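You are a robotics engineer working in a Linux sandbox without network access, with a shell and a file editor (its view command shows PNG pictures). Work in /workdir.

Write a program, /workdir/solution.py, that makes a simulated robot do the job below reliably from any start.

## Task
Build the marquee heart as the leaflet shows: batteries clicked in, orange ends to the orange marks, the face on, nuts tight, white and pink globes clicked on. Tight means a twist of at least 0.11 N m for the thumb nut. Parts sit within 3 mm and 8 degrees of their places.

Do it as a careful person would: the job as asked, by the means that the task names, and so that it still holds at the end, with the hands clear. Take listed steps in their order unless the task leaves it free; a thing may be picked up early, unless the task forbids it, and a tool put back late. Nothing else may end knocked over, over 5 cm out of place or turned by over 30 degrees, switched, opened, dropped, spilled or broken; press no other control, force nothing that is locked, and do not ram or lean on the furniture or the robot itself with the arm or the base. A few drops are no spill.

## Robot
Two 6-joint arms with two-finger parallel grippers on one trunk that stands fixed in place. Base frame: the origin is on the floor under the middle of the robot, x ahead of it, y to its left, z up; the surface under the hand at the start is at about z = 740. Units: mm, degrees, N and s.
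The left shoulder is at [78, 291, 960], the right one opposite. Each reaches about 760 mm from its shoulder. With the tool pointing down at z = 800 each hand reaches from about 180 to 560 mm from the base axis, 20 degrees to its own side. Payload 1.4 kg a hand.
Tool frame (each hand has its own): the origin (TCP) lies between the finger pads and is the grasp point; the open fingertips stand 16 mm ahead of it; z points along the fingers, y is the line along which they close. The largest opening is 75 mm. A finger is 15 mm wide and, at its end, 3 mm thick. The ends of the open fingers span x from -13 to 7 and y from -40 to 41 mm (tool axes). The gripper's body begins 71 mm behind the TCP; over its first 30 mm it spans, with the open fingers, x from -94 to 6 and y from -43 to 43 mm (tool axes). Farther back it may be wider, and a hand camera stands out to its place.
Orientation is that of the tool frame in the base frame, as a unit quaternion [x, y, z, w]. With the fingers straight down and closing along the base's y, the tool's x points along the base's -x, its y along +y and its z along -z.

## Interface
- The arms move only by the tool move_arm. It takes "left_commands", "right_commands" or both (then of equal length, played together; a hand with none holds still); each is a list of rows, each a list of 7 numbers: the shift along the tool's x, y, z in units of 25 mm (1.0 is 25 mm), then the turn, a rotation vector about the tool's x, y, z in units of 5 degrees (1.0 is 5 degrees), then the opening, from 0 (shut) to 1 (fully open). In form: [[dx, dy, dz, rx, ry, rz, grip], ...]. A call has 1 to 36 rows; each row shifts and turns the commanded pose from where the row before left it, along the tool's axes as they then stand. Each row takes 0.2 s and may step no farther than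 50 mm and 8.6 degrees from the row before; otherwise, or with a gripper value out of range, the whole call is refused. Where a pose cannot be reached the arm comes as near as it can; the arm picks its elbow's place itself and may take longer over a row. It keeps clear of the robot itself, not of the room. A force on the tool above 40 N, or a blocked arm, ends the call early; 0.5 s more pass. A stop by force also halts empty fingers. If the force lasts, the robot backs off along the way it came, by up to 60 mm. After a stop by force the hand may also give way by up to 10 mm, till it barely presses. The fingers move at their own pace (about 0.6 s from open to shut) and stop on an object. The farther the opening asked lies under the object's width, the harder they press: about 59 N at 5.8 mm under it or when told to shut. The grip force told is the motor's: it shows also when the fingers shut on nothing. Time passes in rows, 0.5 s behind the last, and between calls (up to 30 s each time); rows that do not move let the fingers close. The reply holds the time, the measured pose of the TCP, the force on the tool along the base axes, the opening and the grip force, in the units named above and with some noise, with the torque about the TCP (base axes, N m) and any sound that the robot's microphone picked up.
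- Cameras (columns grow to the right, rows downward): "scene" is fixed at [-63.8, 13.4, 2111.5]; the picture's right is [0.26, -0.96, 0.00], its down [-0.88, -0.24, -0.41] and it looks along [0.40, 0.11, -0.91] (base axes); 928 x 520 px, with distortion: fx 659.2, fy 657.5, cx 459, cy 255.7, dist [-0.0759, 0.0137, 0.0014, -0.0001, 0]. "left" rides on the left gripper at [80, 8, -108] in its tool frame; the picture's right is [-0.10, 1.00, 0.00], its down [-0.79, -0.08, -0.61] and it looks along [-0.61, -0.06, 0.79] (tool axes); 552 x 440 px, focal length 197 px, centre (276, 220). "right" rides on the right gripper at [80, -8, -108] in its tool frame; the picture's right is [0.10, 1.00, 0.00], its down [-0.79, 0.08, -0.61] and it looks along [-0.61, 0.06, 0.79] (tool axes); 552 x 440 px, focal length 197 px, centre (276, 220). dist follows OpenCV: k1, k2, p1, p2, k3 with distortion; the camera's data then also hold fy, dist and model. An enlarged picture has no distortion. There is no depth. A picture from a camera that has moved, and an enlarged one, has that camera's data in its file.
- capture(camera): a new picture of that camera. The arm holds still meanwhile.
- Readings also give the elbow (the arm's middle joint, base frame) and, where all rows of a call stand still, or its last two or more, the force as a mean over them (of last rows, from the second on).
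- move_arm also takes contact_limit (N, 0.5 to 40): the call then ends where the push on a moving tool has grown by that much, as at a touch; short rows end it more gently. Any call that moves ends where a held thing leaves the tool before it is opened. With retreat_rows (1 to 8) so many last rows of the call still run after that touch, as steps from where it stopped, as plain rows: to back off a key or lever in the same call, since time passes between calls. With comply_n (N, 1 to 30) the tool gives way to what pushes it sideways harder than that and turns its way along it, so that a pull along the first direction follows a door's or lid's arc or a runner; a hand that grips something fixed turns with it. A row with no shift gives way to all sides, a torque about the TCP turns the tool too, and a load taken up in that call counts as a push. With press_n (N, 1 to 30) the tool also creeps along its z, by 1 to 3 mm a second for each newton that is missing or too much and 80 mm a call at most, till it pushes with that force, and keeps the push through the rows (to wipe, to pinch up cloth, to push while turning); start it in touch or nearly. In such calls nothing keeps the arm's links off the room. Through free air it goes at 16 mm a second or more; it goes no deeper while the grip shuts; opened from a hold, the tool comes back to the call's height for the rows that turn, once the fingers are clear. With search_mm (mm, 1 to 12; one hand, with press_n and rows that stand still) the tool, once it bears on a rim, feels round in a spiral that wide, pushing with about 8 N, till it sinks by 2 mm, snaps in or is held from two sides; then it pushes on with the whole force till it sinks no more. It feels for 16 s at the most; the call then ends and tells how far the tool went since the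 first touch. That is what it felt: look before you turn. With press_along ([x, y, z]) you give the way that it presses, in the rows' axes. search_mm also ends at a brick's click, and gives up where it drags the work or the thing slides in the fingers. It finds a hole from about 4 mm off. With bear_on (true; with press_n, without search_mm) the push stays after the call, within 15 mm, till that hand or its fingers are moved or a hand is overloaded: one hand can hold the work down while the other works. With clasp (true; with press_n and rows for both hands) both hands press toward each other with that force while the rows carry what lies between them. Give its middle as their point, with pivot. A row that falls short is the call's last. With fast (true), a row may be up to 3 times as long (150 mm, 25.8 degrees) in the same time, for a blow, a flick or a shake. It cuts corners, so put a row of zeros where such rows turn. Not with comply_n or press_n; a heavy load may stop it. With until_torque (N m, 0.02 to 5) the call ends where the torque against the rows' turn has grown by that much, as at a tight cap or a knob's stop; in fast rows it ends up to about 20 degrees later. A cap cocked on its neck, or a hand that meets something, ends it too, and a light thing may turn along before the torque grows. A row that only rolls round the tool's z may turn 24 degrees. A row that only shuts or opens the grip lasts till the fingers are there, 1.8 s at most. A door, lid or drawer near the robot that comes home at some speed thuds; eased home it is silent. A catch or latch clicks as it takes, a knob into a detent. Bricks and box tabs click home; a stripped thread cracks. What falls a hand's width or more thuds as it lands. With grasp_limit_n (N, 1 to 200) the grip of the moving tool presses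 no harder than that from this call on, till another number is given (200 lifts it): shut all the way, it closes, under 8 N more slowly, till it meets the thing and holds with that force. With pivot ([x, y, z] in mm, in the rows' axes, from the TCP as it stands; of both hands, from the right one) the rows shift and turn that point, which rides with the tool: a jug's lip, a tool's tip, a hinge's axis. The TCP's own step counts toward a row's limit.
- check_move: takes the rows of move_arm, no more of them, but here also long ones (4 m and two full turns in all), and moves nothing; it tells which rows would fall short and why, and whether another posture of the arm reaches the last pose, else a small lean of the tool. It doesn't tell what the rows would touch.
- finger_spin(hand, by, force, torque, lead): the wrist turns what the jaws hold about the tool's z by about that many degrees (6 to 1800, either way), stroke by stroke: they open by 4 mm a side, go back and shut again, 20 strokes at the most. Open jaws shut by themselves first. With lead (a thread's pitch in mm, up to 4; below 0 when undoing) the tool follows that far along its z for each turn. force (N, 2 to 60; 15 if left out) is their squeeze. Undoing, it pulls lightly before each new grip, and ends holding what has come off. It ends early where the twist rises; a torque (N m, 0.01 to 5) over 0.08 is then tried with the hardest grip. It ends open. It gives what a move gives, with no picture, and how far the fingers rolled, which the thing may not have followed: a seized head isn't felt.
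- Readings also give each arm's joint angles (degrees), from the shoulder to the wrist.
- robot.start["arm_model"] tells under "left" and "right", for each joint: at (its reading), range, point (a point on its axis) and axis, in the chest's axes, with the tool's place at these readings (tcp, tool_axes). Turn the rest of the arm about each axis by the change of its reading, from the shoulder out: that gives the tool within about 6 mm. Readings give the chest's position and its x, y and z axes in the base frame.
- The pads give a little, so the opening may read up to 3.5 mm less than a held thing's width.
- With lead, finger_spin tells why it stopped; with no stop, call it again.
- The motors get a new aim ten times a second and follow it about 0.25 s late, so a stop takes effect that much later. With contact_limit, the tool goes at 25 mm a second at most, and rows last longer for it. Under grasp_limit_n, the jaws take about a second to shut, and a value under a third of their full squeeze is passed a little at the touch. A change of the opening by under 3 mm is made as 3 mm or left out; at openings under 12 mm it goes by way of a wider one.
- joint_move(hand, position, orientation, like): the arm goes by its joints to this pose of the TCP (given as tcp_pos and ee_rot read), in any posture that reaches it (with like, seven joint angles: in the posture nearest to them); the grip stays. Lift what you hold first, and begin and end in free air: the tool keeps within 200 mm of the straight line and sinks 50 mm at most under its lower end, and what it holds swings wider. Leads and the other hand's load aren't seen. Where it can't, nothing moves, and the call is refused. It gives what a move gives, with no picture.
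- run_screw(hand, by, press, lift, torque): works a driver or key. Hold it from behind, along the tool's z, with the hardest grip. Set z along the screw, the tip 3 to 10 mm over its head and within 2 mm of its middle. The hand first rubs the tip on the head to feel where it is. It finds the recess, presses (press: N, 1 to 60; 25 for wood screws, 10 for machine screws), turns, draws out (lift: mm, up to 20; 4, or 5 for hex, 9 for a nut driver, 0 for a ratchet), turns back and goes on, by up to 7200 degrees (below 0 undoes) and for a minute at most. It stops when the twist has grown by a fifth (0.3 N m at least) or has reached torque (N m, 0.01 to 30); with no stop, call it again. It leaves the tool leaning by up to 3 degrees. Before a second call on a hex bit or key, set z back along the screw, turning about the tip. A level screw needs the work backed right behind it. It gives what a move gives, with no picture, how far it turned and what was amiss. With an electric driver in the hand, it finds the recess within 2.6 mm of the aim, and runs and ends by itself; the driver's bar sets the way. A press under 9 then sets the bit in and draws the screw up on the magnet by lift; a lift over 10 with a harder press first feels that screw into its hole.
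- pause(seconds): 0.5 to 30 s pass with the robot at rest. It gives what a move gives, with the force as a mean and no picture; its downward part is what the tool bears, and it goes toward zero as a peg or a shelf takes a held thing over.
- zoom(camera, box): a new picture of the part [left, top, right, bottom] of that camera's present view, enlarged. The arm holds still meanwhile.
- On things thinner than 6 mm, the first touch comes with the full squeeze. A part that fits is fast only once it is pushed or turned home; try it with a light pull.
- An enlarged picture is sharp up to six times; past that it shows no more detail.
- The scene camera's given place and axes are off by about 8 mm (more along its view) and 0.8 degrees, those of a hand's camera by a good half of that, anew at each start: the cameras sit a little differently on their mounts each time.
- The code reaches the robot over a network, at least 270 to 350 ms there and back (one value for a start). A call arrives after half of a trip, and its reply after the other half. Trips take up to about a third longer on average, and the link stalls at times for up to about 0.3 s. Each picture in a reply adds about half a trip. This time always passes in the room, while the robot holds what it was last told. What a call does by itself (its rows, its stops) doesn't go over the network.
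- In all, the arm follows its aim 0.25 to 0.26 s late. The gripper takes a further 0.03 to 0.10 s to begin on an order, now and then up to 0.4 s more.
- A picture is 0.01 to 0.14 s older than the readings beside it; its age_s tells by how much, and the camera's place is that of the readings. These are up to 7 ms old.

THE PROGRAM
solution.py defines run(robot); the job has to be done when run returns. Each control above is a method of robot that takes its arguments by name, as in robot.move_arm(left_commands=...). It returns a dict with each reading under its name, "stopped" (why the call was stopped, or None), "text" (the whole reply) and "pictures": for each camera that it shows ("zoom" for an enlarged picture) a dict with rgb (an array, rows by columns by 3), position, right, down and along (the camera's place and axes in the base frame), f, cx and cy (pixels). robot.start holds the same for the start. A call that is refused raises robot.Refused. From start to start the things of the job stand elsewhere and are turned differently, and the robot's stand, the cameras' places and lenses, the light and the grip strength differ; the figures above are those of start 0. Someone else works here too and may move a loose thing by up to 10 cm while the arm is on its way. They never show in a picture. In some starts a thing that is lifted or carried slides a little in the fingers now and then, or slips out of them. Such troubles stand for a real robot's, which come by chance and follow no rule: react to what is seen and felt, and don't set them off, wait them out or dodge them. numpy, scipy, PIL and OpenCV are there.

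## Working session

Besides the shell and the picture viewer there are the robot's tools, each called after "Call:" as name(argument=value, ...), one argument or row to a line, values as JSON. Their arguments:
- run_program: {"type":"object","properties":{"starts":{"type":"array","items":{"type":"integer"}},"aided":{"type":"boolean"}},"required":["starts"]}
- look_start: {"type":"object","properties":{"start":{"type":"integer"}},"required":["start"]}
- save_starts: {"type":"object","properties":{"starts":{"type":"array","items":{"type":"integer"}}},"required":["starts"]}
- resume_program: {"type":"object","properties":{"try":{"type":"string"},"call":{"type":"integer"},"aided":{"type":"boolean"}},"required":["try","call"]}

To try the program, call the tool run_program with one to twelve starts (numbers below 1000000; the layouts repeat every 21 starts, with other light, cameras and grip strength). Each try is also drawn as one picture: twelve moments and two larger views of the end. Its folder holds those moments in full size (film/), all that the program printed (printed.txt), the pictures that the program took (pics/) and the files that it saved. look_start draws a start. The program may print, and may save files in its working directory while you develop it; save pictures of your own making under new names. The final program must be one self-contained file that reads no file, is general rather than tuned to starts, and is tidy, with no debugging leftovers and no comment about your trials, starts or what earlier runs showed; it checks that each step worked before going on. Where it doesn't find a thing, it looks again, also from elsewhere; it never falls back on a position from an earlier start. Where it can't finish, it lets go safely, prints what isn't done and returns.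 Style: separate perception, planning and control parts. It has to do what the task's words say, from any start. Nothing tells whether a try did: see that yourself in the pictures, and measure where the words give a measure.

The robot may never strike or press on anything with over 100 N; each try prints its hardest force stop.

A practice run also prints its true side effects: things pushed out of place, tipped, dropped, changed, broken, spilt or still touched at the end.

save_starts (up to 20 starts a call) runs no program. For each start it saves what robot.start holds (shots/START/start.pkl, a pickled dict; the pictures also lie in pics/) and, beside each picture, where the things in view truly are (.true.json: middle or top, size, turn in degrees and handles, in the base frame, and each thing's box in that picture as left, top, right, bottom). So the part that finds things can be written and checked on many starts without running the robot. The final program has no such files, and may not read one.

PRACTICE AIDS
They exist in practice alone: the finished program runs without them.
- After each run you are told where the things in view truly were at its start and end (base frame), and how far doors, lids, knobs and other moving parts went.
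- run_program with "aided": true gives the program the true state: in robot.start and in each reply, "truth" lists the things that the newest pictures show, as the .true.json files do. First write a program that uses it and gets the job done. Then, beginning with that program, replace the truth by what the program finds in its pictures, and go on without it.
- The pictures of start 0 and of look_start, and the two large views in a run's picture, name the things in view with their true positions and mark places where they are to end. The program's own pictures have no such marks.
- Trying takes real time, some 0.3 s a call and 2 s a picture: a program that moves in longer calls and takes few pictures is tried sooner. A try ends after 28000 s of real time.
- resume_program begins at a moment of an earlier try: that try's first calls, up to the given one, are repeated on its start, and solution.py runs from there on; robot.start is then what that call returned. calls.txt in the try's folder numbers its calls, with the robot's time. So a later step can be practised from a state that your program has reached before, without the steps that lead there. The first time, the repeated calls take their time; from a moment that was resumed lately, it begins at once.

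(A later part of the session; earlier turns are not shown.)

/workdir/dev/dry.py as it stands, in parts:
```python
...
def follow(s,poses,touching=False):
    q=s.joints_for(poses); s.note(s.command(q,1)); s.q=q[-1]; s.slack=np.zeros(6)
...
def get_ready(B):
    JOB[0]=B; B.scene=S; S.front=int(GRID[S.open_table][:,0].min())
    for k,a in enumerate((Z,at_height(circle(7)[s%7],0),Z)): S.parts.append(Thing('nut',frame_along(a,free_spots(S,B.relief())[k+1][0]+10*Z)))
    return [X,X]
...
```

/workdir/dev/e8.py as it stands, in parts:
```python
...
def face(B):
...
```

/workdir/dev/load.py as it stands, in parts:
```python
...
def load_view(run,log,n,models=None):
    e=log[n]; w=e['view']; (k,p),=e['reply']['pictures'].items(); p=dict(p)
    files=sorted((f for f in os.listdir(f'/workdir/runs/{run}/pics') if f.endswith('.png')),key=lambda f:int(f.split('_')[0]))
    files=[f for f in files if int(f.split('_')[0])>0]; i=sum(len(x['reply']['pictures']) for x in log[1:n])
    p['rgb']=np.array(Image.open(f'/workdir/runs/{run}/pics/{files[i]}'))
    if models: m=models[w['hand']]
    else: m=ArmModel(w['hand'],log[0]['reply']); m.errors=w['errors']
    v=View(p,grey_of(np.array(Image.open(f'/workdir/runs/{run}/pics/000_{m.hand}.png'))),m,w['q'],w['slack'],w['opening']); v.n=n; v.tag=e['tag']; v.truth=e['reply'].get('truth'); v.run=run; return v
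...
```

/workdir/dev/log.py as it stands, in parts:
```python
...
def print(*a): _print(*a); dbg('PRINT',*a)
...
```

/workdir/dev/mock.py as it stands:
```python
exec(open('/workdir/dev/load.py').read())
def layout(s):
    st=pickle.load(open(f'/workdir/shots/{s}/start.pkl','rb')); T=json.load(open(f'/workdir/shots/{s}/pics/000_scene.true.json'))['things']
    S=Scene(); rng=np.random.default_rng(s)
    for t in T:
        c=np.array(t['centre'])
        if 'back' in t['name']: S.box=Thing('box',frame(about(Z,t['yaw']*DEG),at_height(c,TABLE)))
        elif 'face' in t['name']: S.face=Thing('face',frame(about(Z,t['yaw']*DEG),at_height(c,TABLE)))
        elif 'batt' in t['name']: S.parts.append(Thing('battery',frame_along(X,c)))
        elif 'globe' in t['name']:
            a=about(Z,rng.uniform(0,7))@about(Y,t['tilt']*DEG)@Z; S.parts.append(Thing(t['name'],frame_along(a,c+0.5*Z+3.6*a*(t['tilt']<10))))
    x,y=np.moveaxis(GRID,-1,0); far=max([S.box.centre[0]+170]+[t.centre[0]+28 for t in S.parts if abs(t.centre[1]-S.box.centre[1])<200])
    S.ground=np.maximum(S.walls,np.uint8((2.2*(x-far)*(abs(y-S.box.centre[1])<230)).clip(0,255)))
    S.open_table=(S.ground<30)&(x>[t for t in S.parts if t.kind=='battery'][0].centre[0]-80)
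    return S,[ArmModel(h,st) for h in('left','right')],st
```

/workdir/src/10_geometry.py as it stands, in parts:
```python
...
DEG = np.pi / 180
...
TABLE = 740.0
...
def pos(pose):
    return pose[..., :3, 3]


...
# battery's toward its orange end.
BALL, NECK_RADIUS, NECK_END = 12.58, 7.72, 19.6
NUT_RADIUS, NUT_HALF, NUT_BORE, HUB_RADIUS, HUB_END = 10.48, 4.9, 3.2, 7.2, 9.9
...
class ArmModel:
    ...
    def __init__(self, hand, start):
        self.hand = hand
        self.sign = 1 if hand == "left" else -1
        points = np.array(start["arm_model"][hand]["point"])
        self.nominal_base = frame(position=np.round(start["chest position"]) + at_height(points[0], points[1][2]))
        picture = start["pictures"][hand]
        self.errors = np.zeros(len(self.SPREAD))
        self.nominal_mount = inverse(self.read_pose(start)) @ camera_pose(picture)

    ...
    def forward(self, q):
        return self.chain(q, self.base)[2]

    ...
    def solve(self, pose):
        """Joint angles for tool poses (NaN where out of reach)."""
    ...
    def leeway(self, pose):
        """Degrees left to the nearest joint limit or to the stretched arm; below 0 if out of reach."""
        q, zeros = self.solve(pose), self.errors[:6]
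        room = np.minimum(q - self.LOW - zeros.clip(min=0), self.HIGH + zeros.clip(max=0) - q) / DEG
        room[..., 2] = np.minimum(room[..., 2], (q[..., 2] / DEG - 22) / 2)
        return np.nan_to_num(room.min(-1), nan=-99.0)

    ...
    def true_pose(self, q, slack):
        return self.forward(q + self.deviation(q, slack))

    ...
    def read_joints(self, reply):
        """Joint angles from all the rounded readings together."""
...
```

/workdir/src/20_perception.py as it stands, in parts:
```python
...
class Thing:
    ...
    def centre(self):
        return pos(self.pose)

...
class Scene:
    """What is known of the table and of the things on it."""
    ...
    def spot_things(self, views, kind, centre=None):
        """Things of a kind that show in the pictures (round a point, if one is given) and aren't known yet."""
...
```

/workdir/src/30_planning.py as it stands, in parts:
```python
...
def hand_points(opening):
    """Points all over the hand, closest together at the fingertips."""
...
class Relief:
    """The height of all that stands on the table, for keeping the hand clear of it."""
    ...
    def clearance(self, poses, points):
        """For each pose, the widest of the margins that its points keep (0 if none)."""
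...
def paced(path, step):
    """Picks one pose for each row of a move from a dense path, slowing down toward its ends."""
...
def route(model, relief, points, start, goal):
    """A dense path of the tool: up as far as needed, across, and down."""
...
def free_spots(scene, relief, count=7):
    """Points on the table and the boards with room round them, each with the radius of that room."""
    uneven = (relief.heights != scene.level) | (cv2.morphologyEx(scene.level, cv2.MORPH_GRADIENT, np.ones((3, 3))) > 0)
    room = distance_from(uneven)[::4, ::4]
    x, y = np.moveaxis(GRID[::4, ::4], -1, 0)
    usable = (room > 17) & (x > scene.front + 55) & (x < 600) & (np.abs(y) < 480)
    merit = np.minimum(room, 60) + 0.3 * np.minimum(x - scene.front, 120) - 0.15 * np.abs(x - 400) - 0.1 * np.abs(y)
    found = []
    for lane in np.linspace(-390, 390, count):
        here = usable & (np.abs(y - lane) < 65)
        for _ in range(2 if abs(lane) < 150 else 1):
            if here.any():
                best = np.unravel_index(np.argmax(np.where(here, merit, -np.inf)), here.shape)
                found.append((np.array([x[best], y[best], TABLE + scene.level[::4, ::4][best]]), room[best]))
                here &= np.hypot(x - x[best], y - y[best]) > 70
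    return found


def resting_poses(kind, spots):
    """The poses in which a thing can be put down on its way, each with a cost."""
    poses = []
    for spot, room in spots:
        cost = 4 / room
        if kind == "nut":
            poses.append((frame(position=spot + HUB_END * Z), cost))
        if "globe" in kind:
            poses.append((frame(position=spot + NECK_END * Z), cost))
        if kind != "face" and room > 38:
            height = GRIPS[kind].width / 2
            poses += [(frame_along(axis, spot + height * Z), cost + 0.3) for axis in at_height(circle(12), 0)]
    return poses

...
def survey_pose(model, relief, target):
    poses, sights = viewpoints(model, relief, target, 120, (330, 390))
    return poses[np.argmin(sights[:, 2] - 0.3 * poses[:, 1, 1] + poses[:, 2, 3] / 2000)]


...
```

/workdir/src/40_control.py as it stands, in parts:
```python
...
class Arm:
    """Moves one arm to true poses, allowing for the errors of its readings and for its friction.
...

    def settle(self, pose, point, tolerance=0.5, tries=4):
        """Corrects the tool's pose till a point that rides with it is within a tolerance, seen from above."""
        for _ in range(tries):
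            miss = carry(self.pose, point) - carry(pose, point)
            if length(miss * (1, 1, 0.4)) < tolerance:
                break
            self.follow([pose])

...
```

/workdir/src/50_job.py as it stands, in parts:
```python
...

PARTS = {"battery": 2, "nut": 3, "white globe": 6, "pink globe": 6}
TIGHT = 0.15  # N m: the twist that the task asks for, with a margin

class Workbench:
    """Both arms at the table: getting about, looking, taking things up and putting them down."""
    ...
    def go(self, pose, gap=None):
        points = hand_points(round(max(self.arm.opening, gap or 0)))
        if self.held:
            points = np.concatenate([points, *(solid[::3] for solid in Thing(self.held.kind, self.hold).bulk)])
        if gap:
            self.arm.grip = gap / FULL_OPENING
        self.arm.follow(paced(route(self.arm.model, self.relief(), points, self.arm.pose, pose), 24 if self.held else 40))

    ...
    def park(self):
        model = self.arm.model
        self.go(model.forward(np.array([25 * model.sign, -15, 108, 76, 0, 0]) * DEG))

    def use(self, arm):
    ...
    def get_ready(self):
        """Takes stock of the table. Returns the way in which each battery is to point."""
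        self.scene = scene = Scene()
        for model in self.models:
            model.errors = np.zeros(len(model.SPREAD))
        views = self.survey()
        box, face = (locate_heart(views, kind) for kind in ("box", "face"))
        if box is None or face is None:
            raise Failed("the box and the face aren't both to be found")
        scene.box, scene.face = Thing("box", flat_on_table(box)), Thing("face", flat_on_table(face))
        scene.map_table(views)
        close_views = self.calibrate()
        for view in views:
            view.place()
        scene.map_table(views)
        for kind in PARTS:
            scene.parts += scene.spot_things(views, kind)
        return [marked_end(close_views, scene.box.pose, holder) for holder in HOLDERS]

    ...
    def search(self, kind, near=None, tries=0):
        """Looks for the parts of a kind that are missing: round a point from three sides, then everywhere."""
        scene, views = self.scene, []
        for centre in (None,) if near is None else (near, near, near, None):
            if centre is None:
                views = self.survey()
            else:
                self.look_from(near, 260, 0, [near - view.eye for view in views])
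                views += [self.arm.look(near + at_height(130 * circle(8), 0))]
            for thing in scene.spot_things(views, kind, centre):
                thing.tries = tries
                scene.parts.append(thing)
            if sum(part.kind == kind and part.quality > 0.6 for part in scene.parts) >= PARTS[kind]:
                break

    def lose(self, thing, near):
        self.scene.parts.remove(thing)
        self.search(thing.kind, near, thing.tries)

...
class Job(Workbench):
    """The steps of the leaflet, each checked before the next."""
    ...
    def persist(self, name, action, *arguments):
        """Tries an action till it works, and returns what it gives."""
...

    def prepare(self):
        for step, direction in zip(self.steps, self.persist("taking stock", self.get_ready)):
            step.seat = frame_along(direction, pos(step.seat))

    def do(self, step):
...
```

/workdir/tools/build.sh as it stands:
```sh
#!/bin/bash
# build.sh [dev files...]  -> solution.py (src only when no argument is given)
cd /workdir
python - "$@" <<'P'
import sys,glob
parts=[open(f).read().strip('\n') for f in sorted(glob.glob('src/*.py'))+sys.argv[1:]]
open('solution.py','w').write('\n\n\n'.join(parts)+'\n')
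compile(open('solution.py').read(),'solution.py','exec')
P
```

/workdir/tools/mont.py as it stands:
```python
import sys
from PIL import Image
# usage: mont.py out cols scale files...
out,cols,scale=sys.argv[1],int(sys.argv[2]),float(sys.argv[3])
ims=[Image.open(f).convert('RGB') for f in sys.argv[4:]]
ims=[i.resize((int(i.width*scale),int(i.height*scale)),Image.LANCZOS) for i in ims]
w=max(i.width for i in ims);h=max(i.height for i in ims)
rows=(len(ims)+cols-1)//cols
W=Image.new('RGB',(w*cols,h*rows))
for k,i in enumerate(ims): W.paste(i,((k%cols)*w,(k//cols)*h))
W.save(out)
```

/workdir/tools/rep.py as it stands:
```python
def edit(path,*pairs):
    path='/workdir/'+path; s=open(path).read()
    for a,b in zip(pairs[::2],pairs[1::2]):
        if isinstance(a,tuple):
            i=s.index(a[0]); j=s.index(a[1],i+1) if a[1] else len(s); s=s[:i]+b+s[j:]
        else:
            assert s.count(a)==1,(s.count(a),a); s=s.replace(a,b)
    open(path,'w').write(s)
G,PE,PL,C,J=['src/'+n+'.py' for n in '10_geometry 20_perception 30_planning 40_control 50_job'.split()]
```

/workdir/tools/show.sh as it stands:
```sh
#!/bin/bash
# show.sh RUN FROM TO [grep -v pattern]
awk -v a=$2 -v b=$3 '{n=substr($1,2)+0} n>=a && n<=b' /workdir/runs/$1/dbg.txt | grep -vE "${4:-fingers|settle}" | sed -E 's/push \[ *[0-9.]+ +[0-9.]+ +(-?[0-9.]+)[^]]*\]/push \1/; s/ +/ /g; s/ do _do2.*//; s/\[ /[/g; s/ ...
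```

```bash
cd /workdir && cat > /tmp/v.py <<'E'
exec(open('/workdir/dev/mock.py').read())
for s in list(range(22))+[33,42]:
    S,M,st=layout(s); R=Relief(Scene().ground,[]); out=[]
    for m in M:
        q=m.read_joints(st); P=m.true_pose(q,0); t=np.array([290,420 if m.sign>0 else -60,TABLE])
        try: route(m,R,hand_points(75),P,survey_pose(m,R,t)); route(m,R,hand_points(75),P,m.forward(np.array([25*m.sign,-15,108,76,0,0])*DEG)); ok=''
        except Failed as e: ok='FAIL'
        if ok or m.leeway(P)<1 or R.clearance(P[None],hand_points(75))<12: out+=[m.hand,(q/DEG).round(),pos(P).round(),m.leeway(P).round(),R.clearance(P[None],hand_points(75)),ok]
    if out: print(s,*out)
S,M,st=layout(1); print([(t.kind[0],t.centre.round()) for t in S.parts if t.centre[0]>600], S.box.centre, S.ground[[560,600,616,630],680-139])
E
OMP_NUM_THREADS=1 python /tmp/v.py
```

```text
11 right [-58.  21.  84.  74.  -1. -58.] [ 207. -614.  957.] 14.0 [0] FAIL
12 right [-45.  23.  81.  75.  -0. -45.] [ 281. -568.  956.] 13.0 [0] FAIL
[('p', array([ 648., -259.,  752.])), ('w', array([ 676., -139.,  752.])), ('p', array([ 650., -200.,  752.]))] [377. 100. 740.] [0 0 0 0]
```

```bash
cd /workdir && python tools/mont.py /tmp/m.png 2 0.6 shots/11/pics/000_scene.png shots/12/pics/000_scene.png shots/1/pics/000_scene.png shots/2/pics/000_scene.png
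```

```text
(no output)
```

View /tmp/m.png

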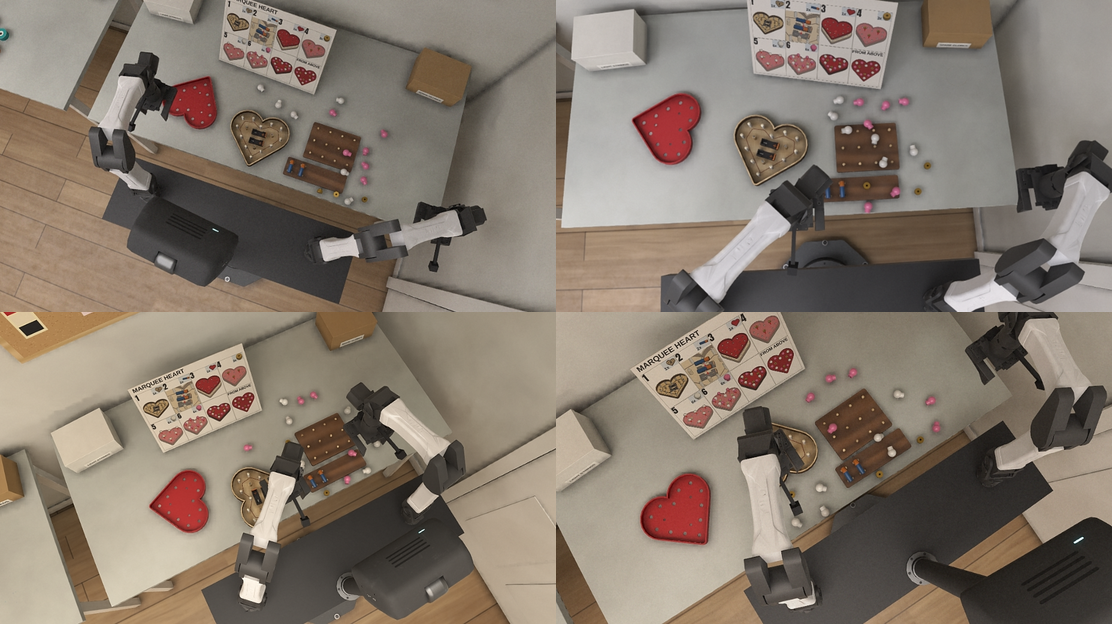

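```bash
cd /workdir && cat > /tmp/ed.py <<'E'
import sys; sys.path.insert(0,'/workdir/tools')
from rep import *
edit(G,'''        self.errors = np.zeros(len(self.SPREAD))
''','''        self.home = np.array([25 * self.sign, -15, 108, 76, 0, 0]) * DEG  # out of the other arm's way
        self.errors = np.zeros(len(self.SPREAD))
''')
edit(C,'''    def settle(self''','''    def tuck_in(self):
        """Swings the arm home from a place high over the table."""
        self.follow(paced(self.model.forward(np.linspace(self.model.solve(self.pose), self.model.home, 80)), 40))

    def settle(self''')
edit(J,'''        model = self.arm.model
        self.go(model.forward(np.array([25 * model.sign, -15, 108, 76, 0, 0]) * DEG))
''','''        self.go(self.arm.model.forward(self.arm.model.home))
''',
'''    def prepare(self):
''','''    def prepare(self):
        for arm in self.arms:
            self.persist("tucking the arms in", arm.tuck_in)
''')
E
python /tmp/ed.py; tools/build.sh dev/log.py; export OMP_NUM_THREADS=1; python dev/dry.py 12 | cut -c1-200 &
cat > /tmp/v.py <<'E'
# get_ready on logged pictures
exec(open('/workdir/dev/load.py').read())
r='018_start2'; log=pickle.load(open(f'/workdir/runs/{r}/log.pkl','rb'))
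class R: start=pickle.load(open('/workdir/shots/2/start.pkl','rb'))
B=Job(R); it=iter([n for n,e in enumerate(log) if 'view' in e])
Arm.look=lambda s,*a:load_view(r,log,next(it),{m.hand:m for m in B.models}); Workbench.go=lambda *a:None
print(B.get_ready(),B.scene.box.centre,B.scene.face.centre,[(t.kind[0],round(t.quality,2)) for t in B.scene.parts])
E
python /tmp/v.py | sed 's/np.float64//g'; wait
```

```text
[array([1., 0., 0.]), array([1., 0., 0.])] [481.33 162.51 740.  ] [457.84 503.34 740.  ] [('b', (0.93)), ('b', (0.95)), ('n', (0.94)), ('n', (0.95)), ('n', (0.92)), ('w', (0.78)), ('w', (0.92)), ('w', (0.95)), ('w', (0.92)), ('w', (0.54)), ('w', (0.57)), ('w', (0.87)), ('w', (0.83)), ('w', (0.65)), ('w', (0.66)), ('p', (1.0)), ('p', (0.99)), ('p', (0.97)), ('p', (0.99)), ('p', (0.98)), ('p', (1.0))]
12: The heart is built.
   calls 789 sim 1315s cpu 67s
```

```bash
cd /workdir && cat > /tmp/ed.py <<'E'
import sys; sys.path.insert(0,'/workdir/tools')
from rep import *
edit(J,'''PARTS = {"battery": 2, "nut": 3, "white globe": 6, "pink globe": 6}
''','',
'''            scene.parts += scene.spot_things(views, kind)
''','''            scene.take_stock(views, kind)
''',
('''            for thing in scene.spot_things(views, kind, centre):''','''                break

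    def lose'''),'''            if scene.take_stock(views, kind, centre, tries):
''')
edit(G,'''BALL, NECK_RADIUS, NECK_END =''','''PARTS = {"battery": 2, "nut": 3, "white globe": 6, "pink globe": 6}
BALL, NECK_RADIUS, NECK_END =''')
edit(PE,'''        return found

''','''        return found

    def take_stock(self, views, kind, centre=None, tries=0):
        """Adds the parts of a kind that the pictures show; of too many, the doubtful ones are left out.

        Returns whether all are now accounted for."""
        found = self.spot_things(views, kind, centre)
        for thing in found:
            thing.tries = tries
        ranked = sorted([part for part in self.parts if part.kind == kind] + found,
                        key=lambda part: (part.seat is None, -part.quality))
        kept = [part for i, part in enumerate(ranked) if i < PARTS[kind] or part.quality > 0.72]
        self.parts = [part for part in self.parts if part.kind != kind] + kept
        return sum(part.seat is not None or part.quality > 0.68 for part in kept) >= PARTS[kind]

''')
E
python /tmp/ed.py; export OMP_NUM_THREADS=1; python /tmp/v.py | sed 's/np.float64//g'; tools/build.sh dev/log.py
```

```text
[array([1., 0., 0.]), array([1., 0., 0.])] [481.33 162.51 740.  ] [457.84 503.34 740.  ] [('b', (0.95)), ('b', (0.93)), ('n', (0.95)), ('n', (0.94)), ('n', (0.92)), ('w', (0.95)), ('w', (0.92)), ('w', (0.92)), ('w', (0.87)), ('w', (0.83)), ('w', (0.78)), ('p', (1.0)), ('p', (1.0)), ('p', (0.99)), ('p', (0.99)), ('p', (0.98)), ('p', (0.97))]
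```

Call:
run_program(
  starts=[105,106,108,112,113,115,117,122],
  aided=true,
)

```text
start 105: the program ran to its end; ended at 455 s after 217 calls; force stops 0; side effects: none; picture: runs/020_start105/film.png
truly, at the start (base frame, mm): heart back box middle [556.0, 187.0, 758.0], turned 93.0 degrees; red heart face middle [478.0, 476.0, 749.0], turned 71.0 degrees; white globe middle [335.0, 189.0, 752.0], turned 165.0 degrees; pink globe middle [493.0, -180.0, 760.0], turned 10.0 degrees; white globe middle [470.0, 33.0, 752.0], turned 81.0 degrees; pink globe middle [401.0, -79.0, 760.0], turned 93.0 degrees; white globe middle [396.0, 126.0, 752.0], turned 163.0 degrees; pink globe middle [421.0, -294.0, 752.0], turned -86.0 degrees; white globe middle [330.0, -107.0, 752.0], turned -143.0 degrees; pink globe middle [362.0, -216.0, 752.0], turned -124.0 degrees; white globe middle [377.0, 256.0, 752.0], turned -19.0 degrees; pink globe middle [356.0, -269.0, 752.0], turned -180.0 degrees; white globe middle [742.0, -119.0, 752.0], turned -42.0 degrees; pink globe middle [500.0, -37.0, 759.0], turned -5.0 degrees; battery middle [386.0, 19.0, 755.0], turned 0.0 degrees; battery middle [386.0, -25.0, 755.0], turned 0.0 degrees
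truly, at the end (base frame, mm): heart back box middle [556.0, 187.0, 758.0], turned 93.0 degrees; red heart face middle [555.0, 186.0, 775.0], turned 93.0 degrees; white globe middle [335.0, 189.0, 752.0], turned 165.0 degrees; pink globe middle [493.0, -180.0, 760.0], turned 10.0 degrees; white globe middle [470.0, 33.0, 752.0], turned 81.0 degrees; pink globe middle [401.0, -73.0, 760.0], turned 179.0 degrees; white globe middle [396.0, 126.0, 752.0], turned 163.0 degrees; pink globe middle [421.0, -294.0, 752.0], turned -86.0 degrees; white globe middle [330.0, -107.0, 752.0], turned -143.0 degrees; pink globe middle [361.0, -215.0, 752.0], turned -142.0 degrees; white globe middle [377.0, 256.0, 752.0], turned -19.0 degrees; pink globe middle [356.0, -269.0, 752.0], turned -180.0 degrees; white globe middle [742.0, -119.0, 752.0], turned -42.0 degrees; pink globe middle [500.0, -37.0, 759.0], turned -5.0 degrees; battery middle [562.0, 187.0, 754.0], turned 93.0 degrees; battery middle [526.0, 185.0, 754.0], turned 93.0 degrees
the face: stopped in row 7 (left hand): the held thing left the tool; the commanded pose is now the measured one
nut 1: the place is out of reach
solution.py:410: RuntimeWarning: invalid value encountered in cast
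  return cv2.convexHull(np.round(np.clip(self.project(corners), -2e4, 2e4)).astype(np.int32))
CRASH ValueError('cannot convert float NaN to integer')

start 106: the program ran to its end; ended at 488 s after 223 calls; force stops 0; side effects: none; picture: runs/020_start106/film.png
truly, at the start (base frame, mm): heart back box middle [377.0, 100.0, 758.0], turned -5.0 degrees; red heart face middle [492.0, 399.0, 749.0], turned 161.0 degrees; white globe middle [595.0, -119.0, 751.0], turned 96.0 degrees; pink globe middle [455.0, -357.0, 752.0], turned 79.0 degrees; white globe middle [527.0, -346.0, 752.0], turned -124.0 degrees; pink globe middle [648.0, -259.0, 752.0], turned -157.0 degrees; white globe middle [676.0, -139.0, 752.0], turned -144.0 degrees; pink globe middle [282.0, -201.0, 752.0], turned -35.0 degrees; white globe middle [279.0, -285.0, 752.0], turned -104.0 degrees; pink globe middle [567.0, 75.0, 752.0], turned 68.0 degrees; white globe middle [356.0, -374.0, 752.0], turned -160.0 degrees; pink globe middle [650.0, -200.0, 752.0], turned -178.0 degrees; white globe middle [413.0, -78.0, 752.0], turned -12.0 degrees; pink globe middle [363.0, -268.0, 760.0], turned 39.0 degrees; battery middle [336.0, -81.0, 755.0], turned 0.0 degrees; battery middle [336.0, -125.0, 755.0], turned 0.0 degrees
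truly, at the end (base frame, mm): heart back box middle [375.0, 101.0, 758.0], turned -5.0 degrees; red heart face middle [375.0, 101.0, 775.0], turned -4.0 degrees; white globe middle [595.0, -119.0, 751.0], turned 96.0 degrees; pink globe middle [455.0, -357.0, 752.0], turned 79.0 degrees; white globe middle [527.0, -346.0, 752.0], turned -124.0 degrees; pink globe middle [648.0, -259.0, 752.0], turned -157.0 degrees; white globe middle [676.0, -139.0, 752.0], turned -144.0 degrees; pink globe middle [282.0, -201.0, 752.0], turned -35.0 degrees; white globe middle [279.0, -285.0, 752.0], turned -104.0 degrees; pink globe middle [567.0, 75.0, 752.0], turned 68.0 degrees; white globe middle [356.0, -374.0, 752.0], turned -160.0 degrees; pink globe middle [650.0, -200.0, 752.0], turned -178.0 degrees; white globe middle [413.0, -78.0, 752.0], turned -12.0 degrees; pink globe middle [365.0, -269.0, 760.0], turned -48.0 degrees; thumb nut middle [274.0, -107.0, 747.0], turned 157.0 degrees; thumb nut middle [460.0, -412.0, 747.0], turned 155.0 degrees
nut 1: it isn't on its seat
nut 1: it isn't on its seat
nut 1: no hand can get at it
nut 1: no hand can get at it
nut 1: no hand can get at it
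nut 1: no hand can get at it
Giving up: nut 1 didn't work in 6 attempts
Not done: nut 1, nut 2, nut 3, white globe 1, white globe 2, white globe 3, white globe 4, white globe 5, white globe 6, pink globe 1, pink globe 2, pink globe 3, pink globe 4, pink globe 5, pink globe 6

start 108: the program ran to its end; ended at 1746 s after 961 calls; force stops 0; side effects: none; picture: runs/020_start108/film.png
truly, at the start (base frame, mm): heart back box middle [465.0, 140.0, 758.0], turned -90.0 degrees; red heart face middle [515.0, 477.0, 749.0], turned -109.0 degrees; white globe middle [629.0, -310.0, 752.0], turned -36.0 degrees; pink globe middle [706.0, 39.0, 752.0], turned 19.0 degrees; white globe middle [361.0, -271.0, 752.0], turned -52.0 degrees; pink globe middle [477.0, -68.0, 759.0], turned 144.0 degrees; white globe middle [431.0, -77.0, 758.0], turned 48.0 degrees; pink globe middle [535.0, -175.0, 760.0], turned -69.0 degrees; white globe middle [693.0, -205.0, 752.0], turned -66.0 degrees; pink globe middle [634.0, -229.0, 752.0], turned -174.0 degrees; white globe middle [419.0, -248.0, 751.0], turned 18.0 degrees; pink globe middle [619.0, 187.0, 752.0], turned 38.0 degrees; white globe middle [460.0, -162.0, 760.0], turned 116.0 degrees; pink globe middle [331.0, 34.0, 752.0], turned -4.0 degrees; battery middle [386.0, 19.0, 755.0], turned 0.0 degrees; battery middle [386.0, -25.0, 755.0], turned 0.0 degrees
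truly, at the end (base frame, mm): heart back box middle [465.0, 140.0, 758.0], turned -90.0 degrees; red heart face middle [515.0, 477.0, 749.0], turned -109.0 degrees; white globe middle [629.0, -310.0, 752.0], turned -36.0 degrees; pink globe middle [706.0, 39.0, 752.0], turned 19.0 degrees; white globe middle [361.0, -271.0, 752.0], turned -52.0 degrees; pink globe middle [477.0, -68.0, 759.0], turned 144.0 degrees; white globe middle [431.0, -79.0, 757.0], turned 48.0 degrees; pink globe middle [535.0, -175.0, 760.0], turned -68.0 degrees; white globe middle [693.0, -205.0, 752.0], turned -66.0 degrees; pink globe middle [634.0, -229.0, 752.0], turned -174.0 degrees; white globe middle [419.0, -248.0, 751.0], turned 18.0 degrees; pink globe middle [619.0, 187.0, 752.0], turned 38.0 degrees; white globe middle [460.0, -162.0, 760.0], turned 116.0 degrees; pink globe middle [331.0, 34.0, 752.0], turned -4.0 degrees; battery middle [423.0, 326.0, 747.0], turned 119.0 degrees; battery middle [422.0, -330.0, 747.0], turned 67.0 degrees
battery 1: it can't be brought into a hold that suits its seat
battery 1: it can't be brought into a hold that suits its seat
battery 1: it can't be brought into a hold that suits its seat
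battery 1: it can't be brought into a hold that suits its seat
battery 1: it can't be brought into a hold that suits its seat
battery 1: it can't be brought into a hold that suits its seat
Giving up: battery 1 didn't work in 6 attempts
Not done: battery 1, battery 2, the face, nut 1, nut 2, nut 3, white globe 1, white globe 2, white globe 3, white globe 4, white globe 5, white globe 6, pink globe 1, pink globe 2, pink globe 3, pink globe 4, pink globe 5, pink globe 6

start 112: the program ran to its end; ended at 1823 s after 891 calls; force stops 0; side effects: none; picture: runs/020_start112/film.png
truly, at the start (base frame, mm): heart back box middle [415.0, 90.0, 758.0], turned -90.0 degrees; red heart face middle [474.0, 373.0, 749.0], turned 175.0 degrees; white globe middle [513.0, -37.0, 751.0], turned 95.0 degrees; pink globe middle [625.0, -86.0, 752.0], turned 142.0 degrees; white globe middle [663.0, -269.0, 752.0], turned 26.0 degrees; pink globe middle [368.0, -216.0, 760.0], turned 105.0 degrees; white globe middle [535.0, -230.0, 760.0], turned 71.0 degrees; pink globe middle [477.0, -304.0, 751.0], turned 75.0 degrees; white globe middle [382.0, -166.0, 756.0], turned 9.0 degrees; pink globe middle [475.0, -345.0, 752.0], turned -95.0 degrees; white globe middle [646.0, 3.0, 752.0], turned 141.0 degrees; pink globe middle [639.0, -175.0, 752.0], turned -7.0 degrees; white globe middle [636.0, 71.0, 752.0], turned 162.0 degrees; pink globe middle [367.0, -313.0, 752.0], turned -25.0 degrees; battery middle [336.0, -31.0, 755.0], turned 0.0 degrees; battery middle [336.0, -75.0, 755.0], turned 0.0 degrees
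truly, at the end (base frame, mm): heart back box middle [396.0, 64.0, 758.0], turned -89.0 degrees; red heart face middle [396.0, 64.0, 775.0], turned -89.0 degrees; white globe middle [324.0, 62.0, 786.0], turned -163.0 degrees; pink globe middle [625.0, -86.0, 752.0], turned 142.0 degrees; white globe middle [663.0, -269.0, 752.0], turned 26.0 degrees; pink globe middle [363.0, -223.0, 759.0], turned -134.0 degrees; white globe middle [522.0, -271.0, 760.0], turned 159.0 degrees; pink globe middle [481.0, -317.0, 751.0], turned 99.0 degrees; white globe middle [372.0, -192.0, 759.0], turned -67.0 degrees; pink globe middle [506.0, -349.0, 752.0], turned -7.0 degrees; white globe middle [395.0, -388.0, 756.0], turned -154.0 degrees; pink globe middle [639.0, -175.0, 752.0], turned -7.0 degrees; white globe middle [391.0, 3.0, 786.0], turned 6.0 degrees; pink globe middle [367.0, -313.0, 752.0], turned -25.0 degrees; thumb nut middle [365.0, 63.0, 777.0], turned 15.0 degrees; thumb nut middle [430.0, 117.0, 777.0], turned -108.0 degrees
nut 1: stopped in row 11 (left hand): the held thing left the tool; the commanded pose is now the measured one
nut 3: the place is out of reach
nut 3: the box isn't where it was
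white globe 3: there is no free way
white globe 3: there is no free way
white globe 3: there is no free way
white globe 3: there is no free way
white globe 3: there is no free way
white globe 3: there is no free way
Giving up: white globe 3 didn't work in 6 attempts
clearing the hands: there is no free way
clearing the hands: there is no free way
clearing the hands: there is no free way
clearing the hands: there is no free way
clearing the hands: there is no free way
clearing the hands: there is no free way
Giving up: clearing the hands didn't work in 6 attempts
Not done: white globe 3, white globe 4, white globe 5, white globe 6, pink globe 1, pink globe 2, pink globe 3, pink globe 4, pink globe 5, pink globe 6

start 113: the program ran to its end; ended at 2626 s after 1256 calls; force stops 0; side effects: none; picture: runs/020_start113/film.png
truly, at the start (base frame, mm): heart back box middle [415.0, -10.0, 758.0], turned -90.0 degrees; red heart face middle [424.0, 329.0, 749.0], turned -132.0 degrees; white globe middle [271.0, -106.0, 752.0], turned 151.0 degrees; pink globe middle [315.0, -238.0, 760.0], turned 176.0 degrees; white globe middle [513.0, -401.0, 752.0], turned -113.0 degrees; pink globe middle [310.0, -313.0, 760.0], turned 20.0 degrees; white globe middle [605.0, -168.0, 752.0], turned 100.0 degrees; pink globe middle [379.0, -455.0, 752.0], turned -57.0 degrees; white globe middle [370.0, -329.0, 760.0], turned -153.0 degrees; pink globe middle [494.0, -204.0, 760.0], turned -156.0 degrees; white globe middle [595.0, -105.0, 752.0], turned -176.0 degrees; pink globe middle [636.0, -251.0, 752.0], turned 121.0 degrees; white globe middle [576.0, -247.0, 752.0], turned 78.0 degrees; pink globe middle [608.0, -43.0, 752.0], turned 126.0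 degrees; battery middle [336.0, -131.0, 755.0], turned 0.0 degrees; battery middle [336.0, -175.0, 755.0], turned 0.0 degrees
truly, at the end (base frame, mm): heart back box middle [421.0, 1.0, 758.0], turned -97.0 degrees; red heart face middle [421.0, 1.0, 775.0], turned -97.0 degrees; white globe middle [349.0, 10.0, 786.0], turned -68.0 degrees; pink globe middle [492.0, -46.0, 786.0], turned -23.0 degrees; white globe middle [422.0, 62.0, 786.0], turned 68.0 degrees; pink globe middle [460.0, 84.0, 786.0], turned 164.0 degrees; white globe middle [480.0, -86.0, 786.0], turned 105.0 degrees; pink globe middle [386.0, 36.0, 786.0], turned 94.0 degrees; white globe middle [500.0, 70.0, 786.0], turned -158.0 degrees; pink globe middle [438.0, -91.0, 786.0], turned -13.0 degrees; white globe middle [407.0, -59.0, 786.0], turned 128.0 degrees; pink globe middle [502.0, 28.0, 786.0], turned 48.0 degrees; white globe middle [475.0, -6.0, 786.0], turned -43.0 degrees; pink globe middle [378.0, -25.0, 786.0], turned 4.0 degrees; thumb nut middle [463.0, 48.0, 777.0], turned 97.0 degrees; thumb nut middle [449.0, -55.0, 777.0], turned -108.0 degrees
The heart is built.

start 115: the program ran to its end; ended at 2979 s after 1389 calls; force stops 0; side effects: none; picture: runs/020_start115/film.png
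truly, at the start (base frame, mm): heart back box middle [465.0, -10.0, 758.0], turned -90.0 degrees; red heart face middle [464.0, 318.0, 749.0], turned 100.0 degrees; white globe middle [480.0, 143.0, 752.0], turned -72.0 degrees; pink globe middle [545.0, -298.0, 760.0], turned 160.0 degrees; white globe middle [499.0, -309.0, 760.0], turned -61.0 degrees; pink globe middle [709.0, -281.0, 752.0], turned 141.0 degrees; white globe middle [494.0, -442.0, 752.0], turned -127.0 degrees; pink globe middle [327.0, -134.0, 752.0], turned 169.0 degrees; white globe middle [557.0, -396.0, 752.0], turned 27.0 degrees; pink globe middle [635.0, -178.0, 752.0], turned 82.0 degrees; white globe middle [408.0, -460.0, 752.0], turned 168.0 degrees; pink globe middle [391.0, -363.0, 753.0], turned -120.0 degrees; white globe middle [635.0, -15.0, 752.0], turned 172.0 degrees; pink globe middle [649.0, -339.0, 752.0], turned -48.0 degrees; battery middle [386.0, -131.0, 755.0], turned 0.0 degrees; battery middle [386.0, -175.0, 755.0], turned 0.0 degrees
truly, at the end (base frame, mm): heart back box middle [469.0, -9.0, 758.0], turned -89.0 degrees; red heart face middle [469.0, -8.0, 775.0], turned -89.0 degrees; white globe middle [397.0, -10.0, 786.0], turned 170.0 degrees; pink globe middle [546.0, -44.0, 786.0], turned -150.0 degrees; white globe middle [464.0, -70.0, 786.0], turned 172.0 degrees; pink globe middle [545.0, 30.0, 786.0], turned 160.0 degrees; white globe middle [523.0, -8.0, 786.0], turned -114.0 degrees; pink globe middle [430.0, -40.0, 786.0], turned 170.0 degrees; white globe middle [540.0, -86.0, 786.0], turned 150.0 degrees; pink globe middle [499.0, -97.0, 786.0], turned -92.0 degrees; white globe middle [537.0, 71.0, 786.0], turned -163.0 degrees;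 pink globe middle [496.0, 80.0, 786.0], turned 138.0 degrees; white globe middle [461.0, 52.0, 786.0], turned 110.0 degrees; pink globe middle [429.0, 21.0, 786.0], turned 171.0 degrees; thumb nut middle [438.0, -9.0, 777.0], turned 112.0 degrees; thumb nut middle [505.0, -60.0, 777.0], turned 4.0 degrees
nut 1: stopped in row 18 (right hand): the held thing left the tool; the commanded pose is now the measured one
The heart is built.

start 117: the program ran to its end; ended at 3610 s after 1741 calls; force stops 0; side effects: none; picture: runs/020_start117/film.png
truly, at the start (base frame, mm): heart back box middle [512.0, 153.0, 758.0], turned -110.0 degrees; red heart face middle [618.0, 483.0, 749.0], turned 166.0 degrees; white globe middle [672.0, -81.0, 752.0], turned 102.0 degrees; pink globe middle [663.0, -146.0, 752.0], turned 87.0 degrees; white globe middle [537.0, -186.0, 760.0], turned -14.0 degrees; pink globe middle [647.0, -230.0, 752.0], turned 139.0 degrees; white globe middle [569.0, -101.0, 761.0], turned -80.0 degrees; pink globe middle [369.0, -236.0, 760.0], turned -50.0 degrees; white globe middle [461.0, -207.0, 760.0], turned 156.0 degrees; pink globe middle [585.0, -169.0, 760.0], turned 34.0 degrees; white globe middle [621.0, -60.0, 752.0], turned -129.0 degrees; pink globe middle [327.0, -150.0, 752.0], turned -14.0 degrees; white globe middle [495.0, -305.0, 752.0], turned -172.0 degrees; pink globe middle [658.0, -291.0, 752.0], turned -99.0 degrees; battery middle [386.0, -31.0, 755.0], turned 0.0 degrees; battery middle [386.0, -75.0, 755.0], turned 0.0 degrees
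truly, at the end (base frame, mm): heart back box middle [517.0, 170.0, 758.0], turned -116.0 degrees; red heart face middle [517.0, 170.0, 775.0], turned -116.0 degrees; white globe middle [544.0, 69.0, 786.0], turned 127.0 degrees; pink globe middle [494.0, 215.0, 786.0], turned -132.0 degrees; white globe middle [565.0, 147.0, 786.0], turned -110.0 degrees; pink globe middle [581.0, 237.0, 786.0], turned -111.0 degrees; white globe middle [484.0, 119.0, 786.0], turned -144.0 degrees; pink globe middle [503.0, 79.0, 786.0], turned -154.0 degrees; white globe middle [613.0, 210.0, 786.0], turned -139.0 degrees; pink globe middle [601.0, 170.0, 786.0], turned 177.0 degrees; white globe middle [452.0, 202.0, 786.0], turned 125.0 degrees; pink globe middle [468.0, 160.0, 786.0], turned -85.0 degrees; white globe middle [537.0, 228.0, 786.0], turned 167.0 degrees; pink globe middle [569.0, 103.0, 786.0], turned -171.0 degrees; thumb nut middle [489.0, 184.0, 777.0], turned -126.0 degrees; thumb nut middle [525.0, 108.0, 777.0], turned -32.0 degrees
nut 1: stopped in row 15 (left hand): the held thing left the tool; the commanded pose is now the measured one
nut 1: stopped in row 7 (left hand): the held thing left the tool; the commanded pose is now the measured one
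nut 2: stopped in row 14 (left hand): the held thing left the tool; the commanded pose is now the measured one
nut 3: stopped in row 7 (left hand): the held thing left the tool; the commanded pose is now the measured one
nut 3: stopped in row 18 (left hand): the held thing left the tool; the commanded pose is now the measured one
The heart is built.

start 122: the program ran to its end; ended at 998 s after 510 calls; force stops 0; side effects: none; picture: runs/020_start122/film.png
truly, at the start (base frame, mm): heart back box middle [527.0, 134.0, 758.0], turned 90.0 degrees; red heart face middle [556.0, 446.0, 749.0], turned -141.0 degrees; white globe middle [468.0, -83.0, 764.0], turned -88.0 degrees; pink globe middle [460.0, -247.0, 760.0], turned 69.0 degrees; white globe middle [448.0, -344.0, 752.0], turned 13.0 degrees; pink globe middle [481.0, -123.0, 760.0], turned -8.0 degrees; white globe middle [713.0, -181.0, 752.0], turned -10.0 degrees; pink globe middle [535.0, -339.0, 752.0], turned 11.0 degrees; white globe middle [658.0, -269.0, 752.0], turned 18.0 degrees; pink globe middle [615.0, -149.0, 752.0], turned 23.0 degrees; white globe middle [433.0, -146.0, 751.0], turned -35.0 degrees; pink globe middle [383.0, 114.0, 752.0], turned 155.0 degrees; white globe middle [649.0, -200.0, 752.0], turned -168.0 degrees; pink globe middle [382.0, -315.0, 752.0], turned -25.0 degrees; battery middle [386.0, -31.0, 755.0], turned 0.0 degrees; battery middle [386.0, -75.0, 755.0], turned 0.0 degrees
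truly, at the end (base frame, mm): heart back box middle [514.0, 370.0, 758.0], turned 164.0 degrees; red heart face middle [514.0, 370.0, 775.0], turned 164.0 degrees; white globe middle [468.0, -83.0, 764.0], turned -88.0 degrees; pink globe middle [460.0, -247.0, 760.0], turned 69.0 degrees; white globe middle [448.0, -344.0, 752.0], turned 13.0 degrees; pink globe middle [481.0, -123.0, 760.0], turned -8.0 degrees; white globe middle [713.0, -181.0, 752.0], turned -10.0 degrees; pink globe middle [535.0, -339.0, 752.0], turned 11.0 degrees; white globe middle [658.0, -269.0, 752.0], turned 18.0 degrees; pink globe middle [615.0, -149.0, 752.0], turned 23.0 degrees; white globe middle [433.0, -146.0, 751.0], turned -35.0 degrees; pink globe middle [383.0, 114.0, 752.0], turned 155.0 degrees; white globe middle [649.0, -200.0, 752.0], turned -168.0 degrees; pink globe middle [382.0, -315.0, 752.0], turned -25.0 degrees; thumb nut middle [691.0, -67.0, 747.0], turned 17.0 degrees; thumb nut middle [522.0, 400.0, 777.0], turned 176.0 degrees
nut 2: the box isn't where it was
nut 2: the heart isn't to be found
nut 2: it isn't on its seat
nut 2: no hand can get at it
nut 2: no hand can get at it
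nut 2: no hand can get at it
Giving up: nut 2 didn't work in 6 attempts
Not done: nut 2, nut 3, white globe 1, white globe 2, white globe 3, white globe 4, white globe 5, white globe 6, pink globe 1, pink globe 2, pink globe 3, pink globe 4, pink globe 5, pink globe 6
```

```bash
cd /workdir; tools/show.sh 020_start105 120 217 'fingers|settle|measure|push' | cut -c1-140; tail -12 runs/020_start105/dbg.txt | cut -c1-140
```

```text
[120] refresh battery True [393.4 -26.7 758.6] ax [1. -.01 -0.] q.87 2 true [386.0, -24.0, 755.0] tilt 10 yaw 0.0
[126] hold [-3.7 -0.4 16.5] ax [-.99 -0. .17] q1.00 n71 true [384.0, -25.0, 791.0] tilt 7 yaw -1.0
[128] hold [-3.8 -0.4 16.7] ax [-.99 -0. .17] q1.00 n70 true [525.0, 183.0, 775.0] tilt 3 yaw 93.0
[131] height 4.5
[132] height 4.4
[133] SOUND snap
[138] inspect [-1.4 0.2 1. 1.7 -1.3 -0.] true [526.0, 185.0, 754.0] tilt 3 yaw 93.0
[138] ===== the face call 138 t 299.8
[138] plan face L pick [388.6 398. 763.9] ax [.26 -.23 -.94] place [507.6 72.1 790.7] ax [.32 -.12 -.94] last
[140] plan face L pick [388.1 397. 763.9] ax [.26 -.23 -.94] place [507.6 72.1 790.7] ax [.32 -.12 -.94] last
[148] hold [-15.1 125.2 31.5] ax [-.35 0. -.94] q.78 n257 true [477.0, 469.0, 784.0] tilt 1 yaw 69.0
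[152] plan face L pick [491.2 499.7 763.7] ax [.17 .03 -.98] place [499.1 291.2 790.5] ax [.16 .07 -.98] last
[154] plan face L pick [470.8 539.3 763.7] ax [.17 .02 -.98] place [499.1 291.2 790.5] ax [.16 .07 -.98] last
[163] hold [-20.3 -125.6 28.5] ax [-.18 -.01 -.98] q.75 n297 true [499.0, 417.0, 782.0] tilt 1 yaw 78.0
[165] hold [-18. -126. 30.] ax [-.23 -.01 -.97] q.63 n313 true [585.0, 136.0, 812.0] tilt 4 yaw 91.0
[168] hold [-17.2 -126.3 30.1] ax [-.24 -0. -.97] q.80 n306 true [552.0, 188.0, 790.0] tilt 1 yaw 93.0
[170] hold [-17.4 -126.7 29.5] ax [-.24 .01 -.97] q.62 n300 true [555.0, 187.0, 776.0] tilt 0 yaw 93.0
[175] inspect [0. 0.8 0.7 -0.5 -0.1 -0.] true [555.0, 186.0, 775.0] tilt 0 yaw 93.0
[175] ===== nut 1 call 175 t 370.5
[175] plan nut R pick [689.5 -62.1 756.9] ax [.68 0.2 -0.7] place [402.8 26.8 757.3] ax [0.5 0.5 -.71] rest az 1
[178] refresh nut True [695.6 -58.6 750.4] ax [.01 .02 1.] q1.00 1 true [683.0, -57.0, 747.0] tilt 0 yaw 134.0
[178] plan nut R pick [688.8 -61.3 757.9] ax [.65 .26 -.72] place [402.8 26.8 757.3] ax [0.5 0.5 -.71] rest az 1
[180] refresh nut True [694.8 -59.9 752.1] ax [.01 .01 1.] q.97 2 true [683.0, -57.0, 747.0] tilt 0 yaw 134.0
[186] hold [1.8 -0.6 10.6] ax [-.71 .01 -.71] q.88 n60 true [683.0, -59.0, 780.0] tilt 1 yaw 133.0
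[188] hold [1.8 -0.7 10.5] ax [-0.7 .01 -.71] q.98 n60 true [397.0, 34.0, 770.0] tilt 1 yaw 156.0
[193] refresh nut False [408. 32. 749.9] ax [-0. -0. 1.] q.97 0 true [401.0, 38.0, 755.0] tilt 0 yaw 155.0
[193] plan nut L pick [406.4 29.8 760.] ax [.15 .21 -.97] place [597.2 189.3 790.8] ax [.08 -.25 -.97] last
[196] refresh nut False [408. 32. 749.9] ax [-0. -0. 1.] q.97 0 true [390.0, 9.0, 755.0] tilt 0 yaw 144.0
[198] SEARCH nut (array([408. , 32. , 749.9]), 1) [[400.0, 7.0, 757.0], [593.0, -295.0, 753.0], [336.0, 21.0, 749.0]]
[198] plan nut L pick [337.4 23.2 759.4] ax [-.17 -.19 -.97] place [597.2 189.3 790.8] ax [.08 -.25 -.97] last
[200] refresh nut True [335.3 18.1 748.9] ax [0. -.01 1.] q.95 1 true [390.0, 9.0, 755.0] tilt 0 yaw 144.0
[200] plan nut L pick [337.1 20.1 759.1] ax [-.17 -.19 -.97] place [597.2 189.3 790.8] ax [.08 -.25 -.97] last
[202] refresh nut True [335.5 19.3 750.5] ax [-0. 0. 1.] q.96 2 true [390.0, 9.0, 755.0] tilt 0 yaw 144.0
[209] hold [-0.8 -0.5 12.4] ax [.24 .01 -.97] q.99 n133 true [390.0, 9.0, 755.0] tilt 0 yaw 144.0
[211] hold [-0.8 -0.5 12.4] ax [.24 0. -.97] q1.00 n131 true [390.0, 9.0, 755.0] tilt 0 yaw 144.0
[214] height 13.3
[215] height 2.2
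[216] FAILED the place is out of reach < joints_for follow _follow2 slide let_go leave screw_nut_on persist
[216] PRINT nut 1: the place is out of reach
[217] Traceback (most recent call last):
[217] PRINT CRASH ValueError('cannot convert float NaN to integer')
  File "solution.py", line 513, in edge_misses
    points, normals, weights = shape.edges(view, pose, others)
                               ~~~~~~~~~~~^^^^^^^^^^^^^^^^^^^^
  File "solution.py", line 445, in edges
    parts.append((*silhouette(view, corners), weights, -14))
                   ~~~~~~~~~~^^^^^^^^^^^^^^^
  File "solution.py", line 475, in silhouette
    marks = np.linspace(0, gone[-1], int(np.clip(gone[-1] / 4, 6, 100)), endpoint=False)
                                     ~~~^^^^^^^^^^^^^^^^^^^^^^^^^^^^^^^
ValueError: cannot convert float NaN to integer

[217] PRINT CRASH ValueError('cannot convert float NaN to integer')
```

```bash
cd /workdir && cat > tools/q.py <<'E'
import pickle,sys,numpy as np
np.set_printoptions(precision=1,suppress=True,linewidth=200)
L=pickle.load(open(f'/workdir/runs/{sys.argv[1]}/log.pkl','rb'))
known=('_tcp_pos','_ee_rot','_ft_force','_wrist_torque','_grip_width','_grasp_force','_joint angles','_elbow','time','text','pictures','stopped','truth','chest position','chest axes')
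for n in range(int(sys.argv[2]),int(sys.argv[3])+1):
    e=L[n]; r=e['reply']
    if e['name']!='move_arm': continue
    h='left' if 'left_commands' in e['args'] else 'right'; m=e.get('move')
    print(n,h[0],len(e['args'][h+'_commands']),r['time'],np.array(r[h+'_joint angles']),np.array(r[h+'_tcp_pos']).round(),np.array(r[h+'_ft_force']).round(),r[h+'_grip_width'],*(['aim',np.degrees(m['aim']).round(),'miss',m['miss'][:3].round()] if m else []),{k[:60]:str(v)[:80] for k,v in r.items() if not k.endswith(known)} or '')
E
python tools/q.py 020_start105 208 216 | sed -E 's/ +/ /g'
```

```text
208 l 6 441.5 [31.6 43. 0. 92.8 53.1 75. 78.8] [332. 34. 800.] [ 1. -1. -2.] 19.8 aim [-32. 43. 92. 54. -15. -79.] miss [ 0. -0. 1.] {"left joints allow a turn about the tool's z of": '[200.0, -30.0]'}
210 l 17 446.4 [ 3.2 72.2 0. 34.9 74.4 76. 110.6] [587. 190. 800.] [7. 0. 0.] 19.8 aim [ -3. 72. 36. 73. -14. -110.] miss [-2. -0. -8.] {"left joints allow a turn about the tool's z of": '[10.0, 0.0]'}
213 l 3 449.0 [ 3.3 81.1 0. 23.3 80.8 76.3 110.9] [582. 190. 771.] [ 9. 0. -2.] 19.8 aim [ -3. 80. 23. 80. -14. -111.] miss [-10. 1. -22.] {"left joints allow a turn about the tool's z of": '[0.0, 0.0]'}
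214 l 10 451.9 [ 3.4 78.4 0. 24.2 77.1 76.1 110.7] [602. 188. 792.] [-8. 0. 1.] 19.8 aim [ -3. 78. 27. 76. -14. -111.] miss [ 9. -0. 15.] {"left joints allow a turn about the tool's z of": '[0.0, 0.0]'}
215 l 3 453.6 [ 3.4 81.1 0. 20.6 81.9 77. 110.8] [589. 191. 783.] [-4. 1. 0.] 19.8 {"left joints allow a turn about the tool's z of": '[0.0, 0.0]'}
216 l 2 454.8 [ 3.5 81.4 0. 18.3 83.1 77. 110.9] [592. 190. 790.] [-5. -0. 1.] 28.2 {'left_mean force': '[-1.65, 0.45, 0.29]', 'right_mean force': '[-0.35, 0.52, -0.82]', "left joints allow a turn about the tool's z of": '[0.0, 0.0]'}
```

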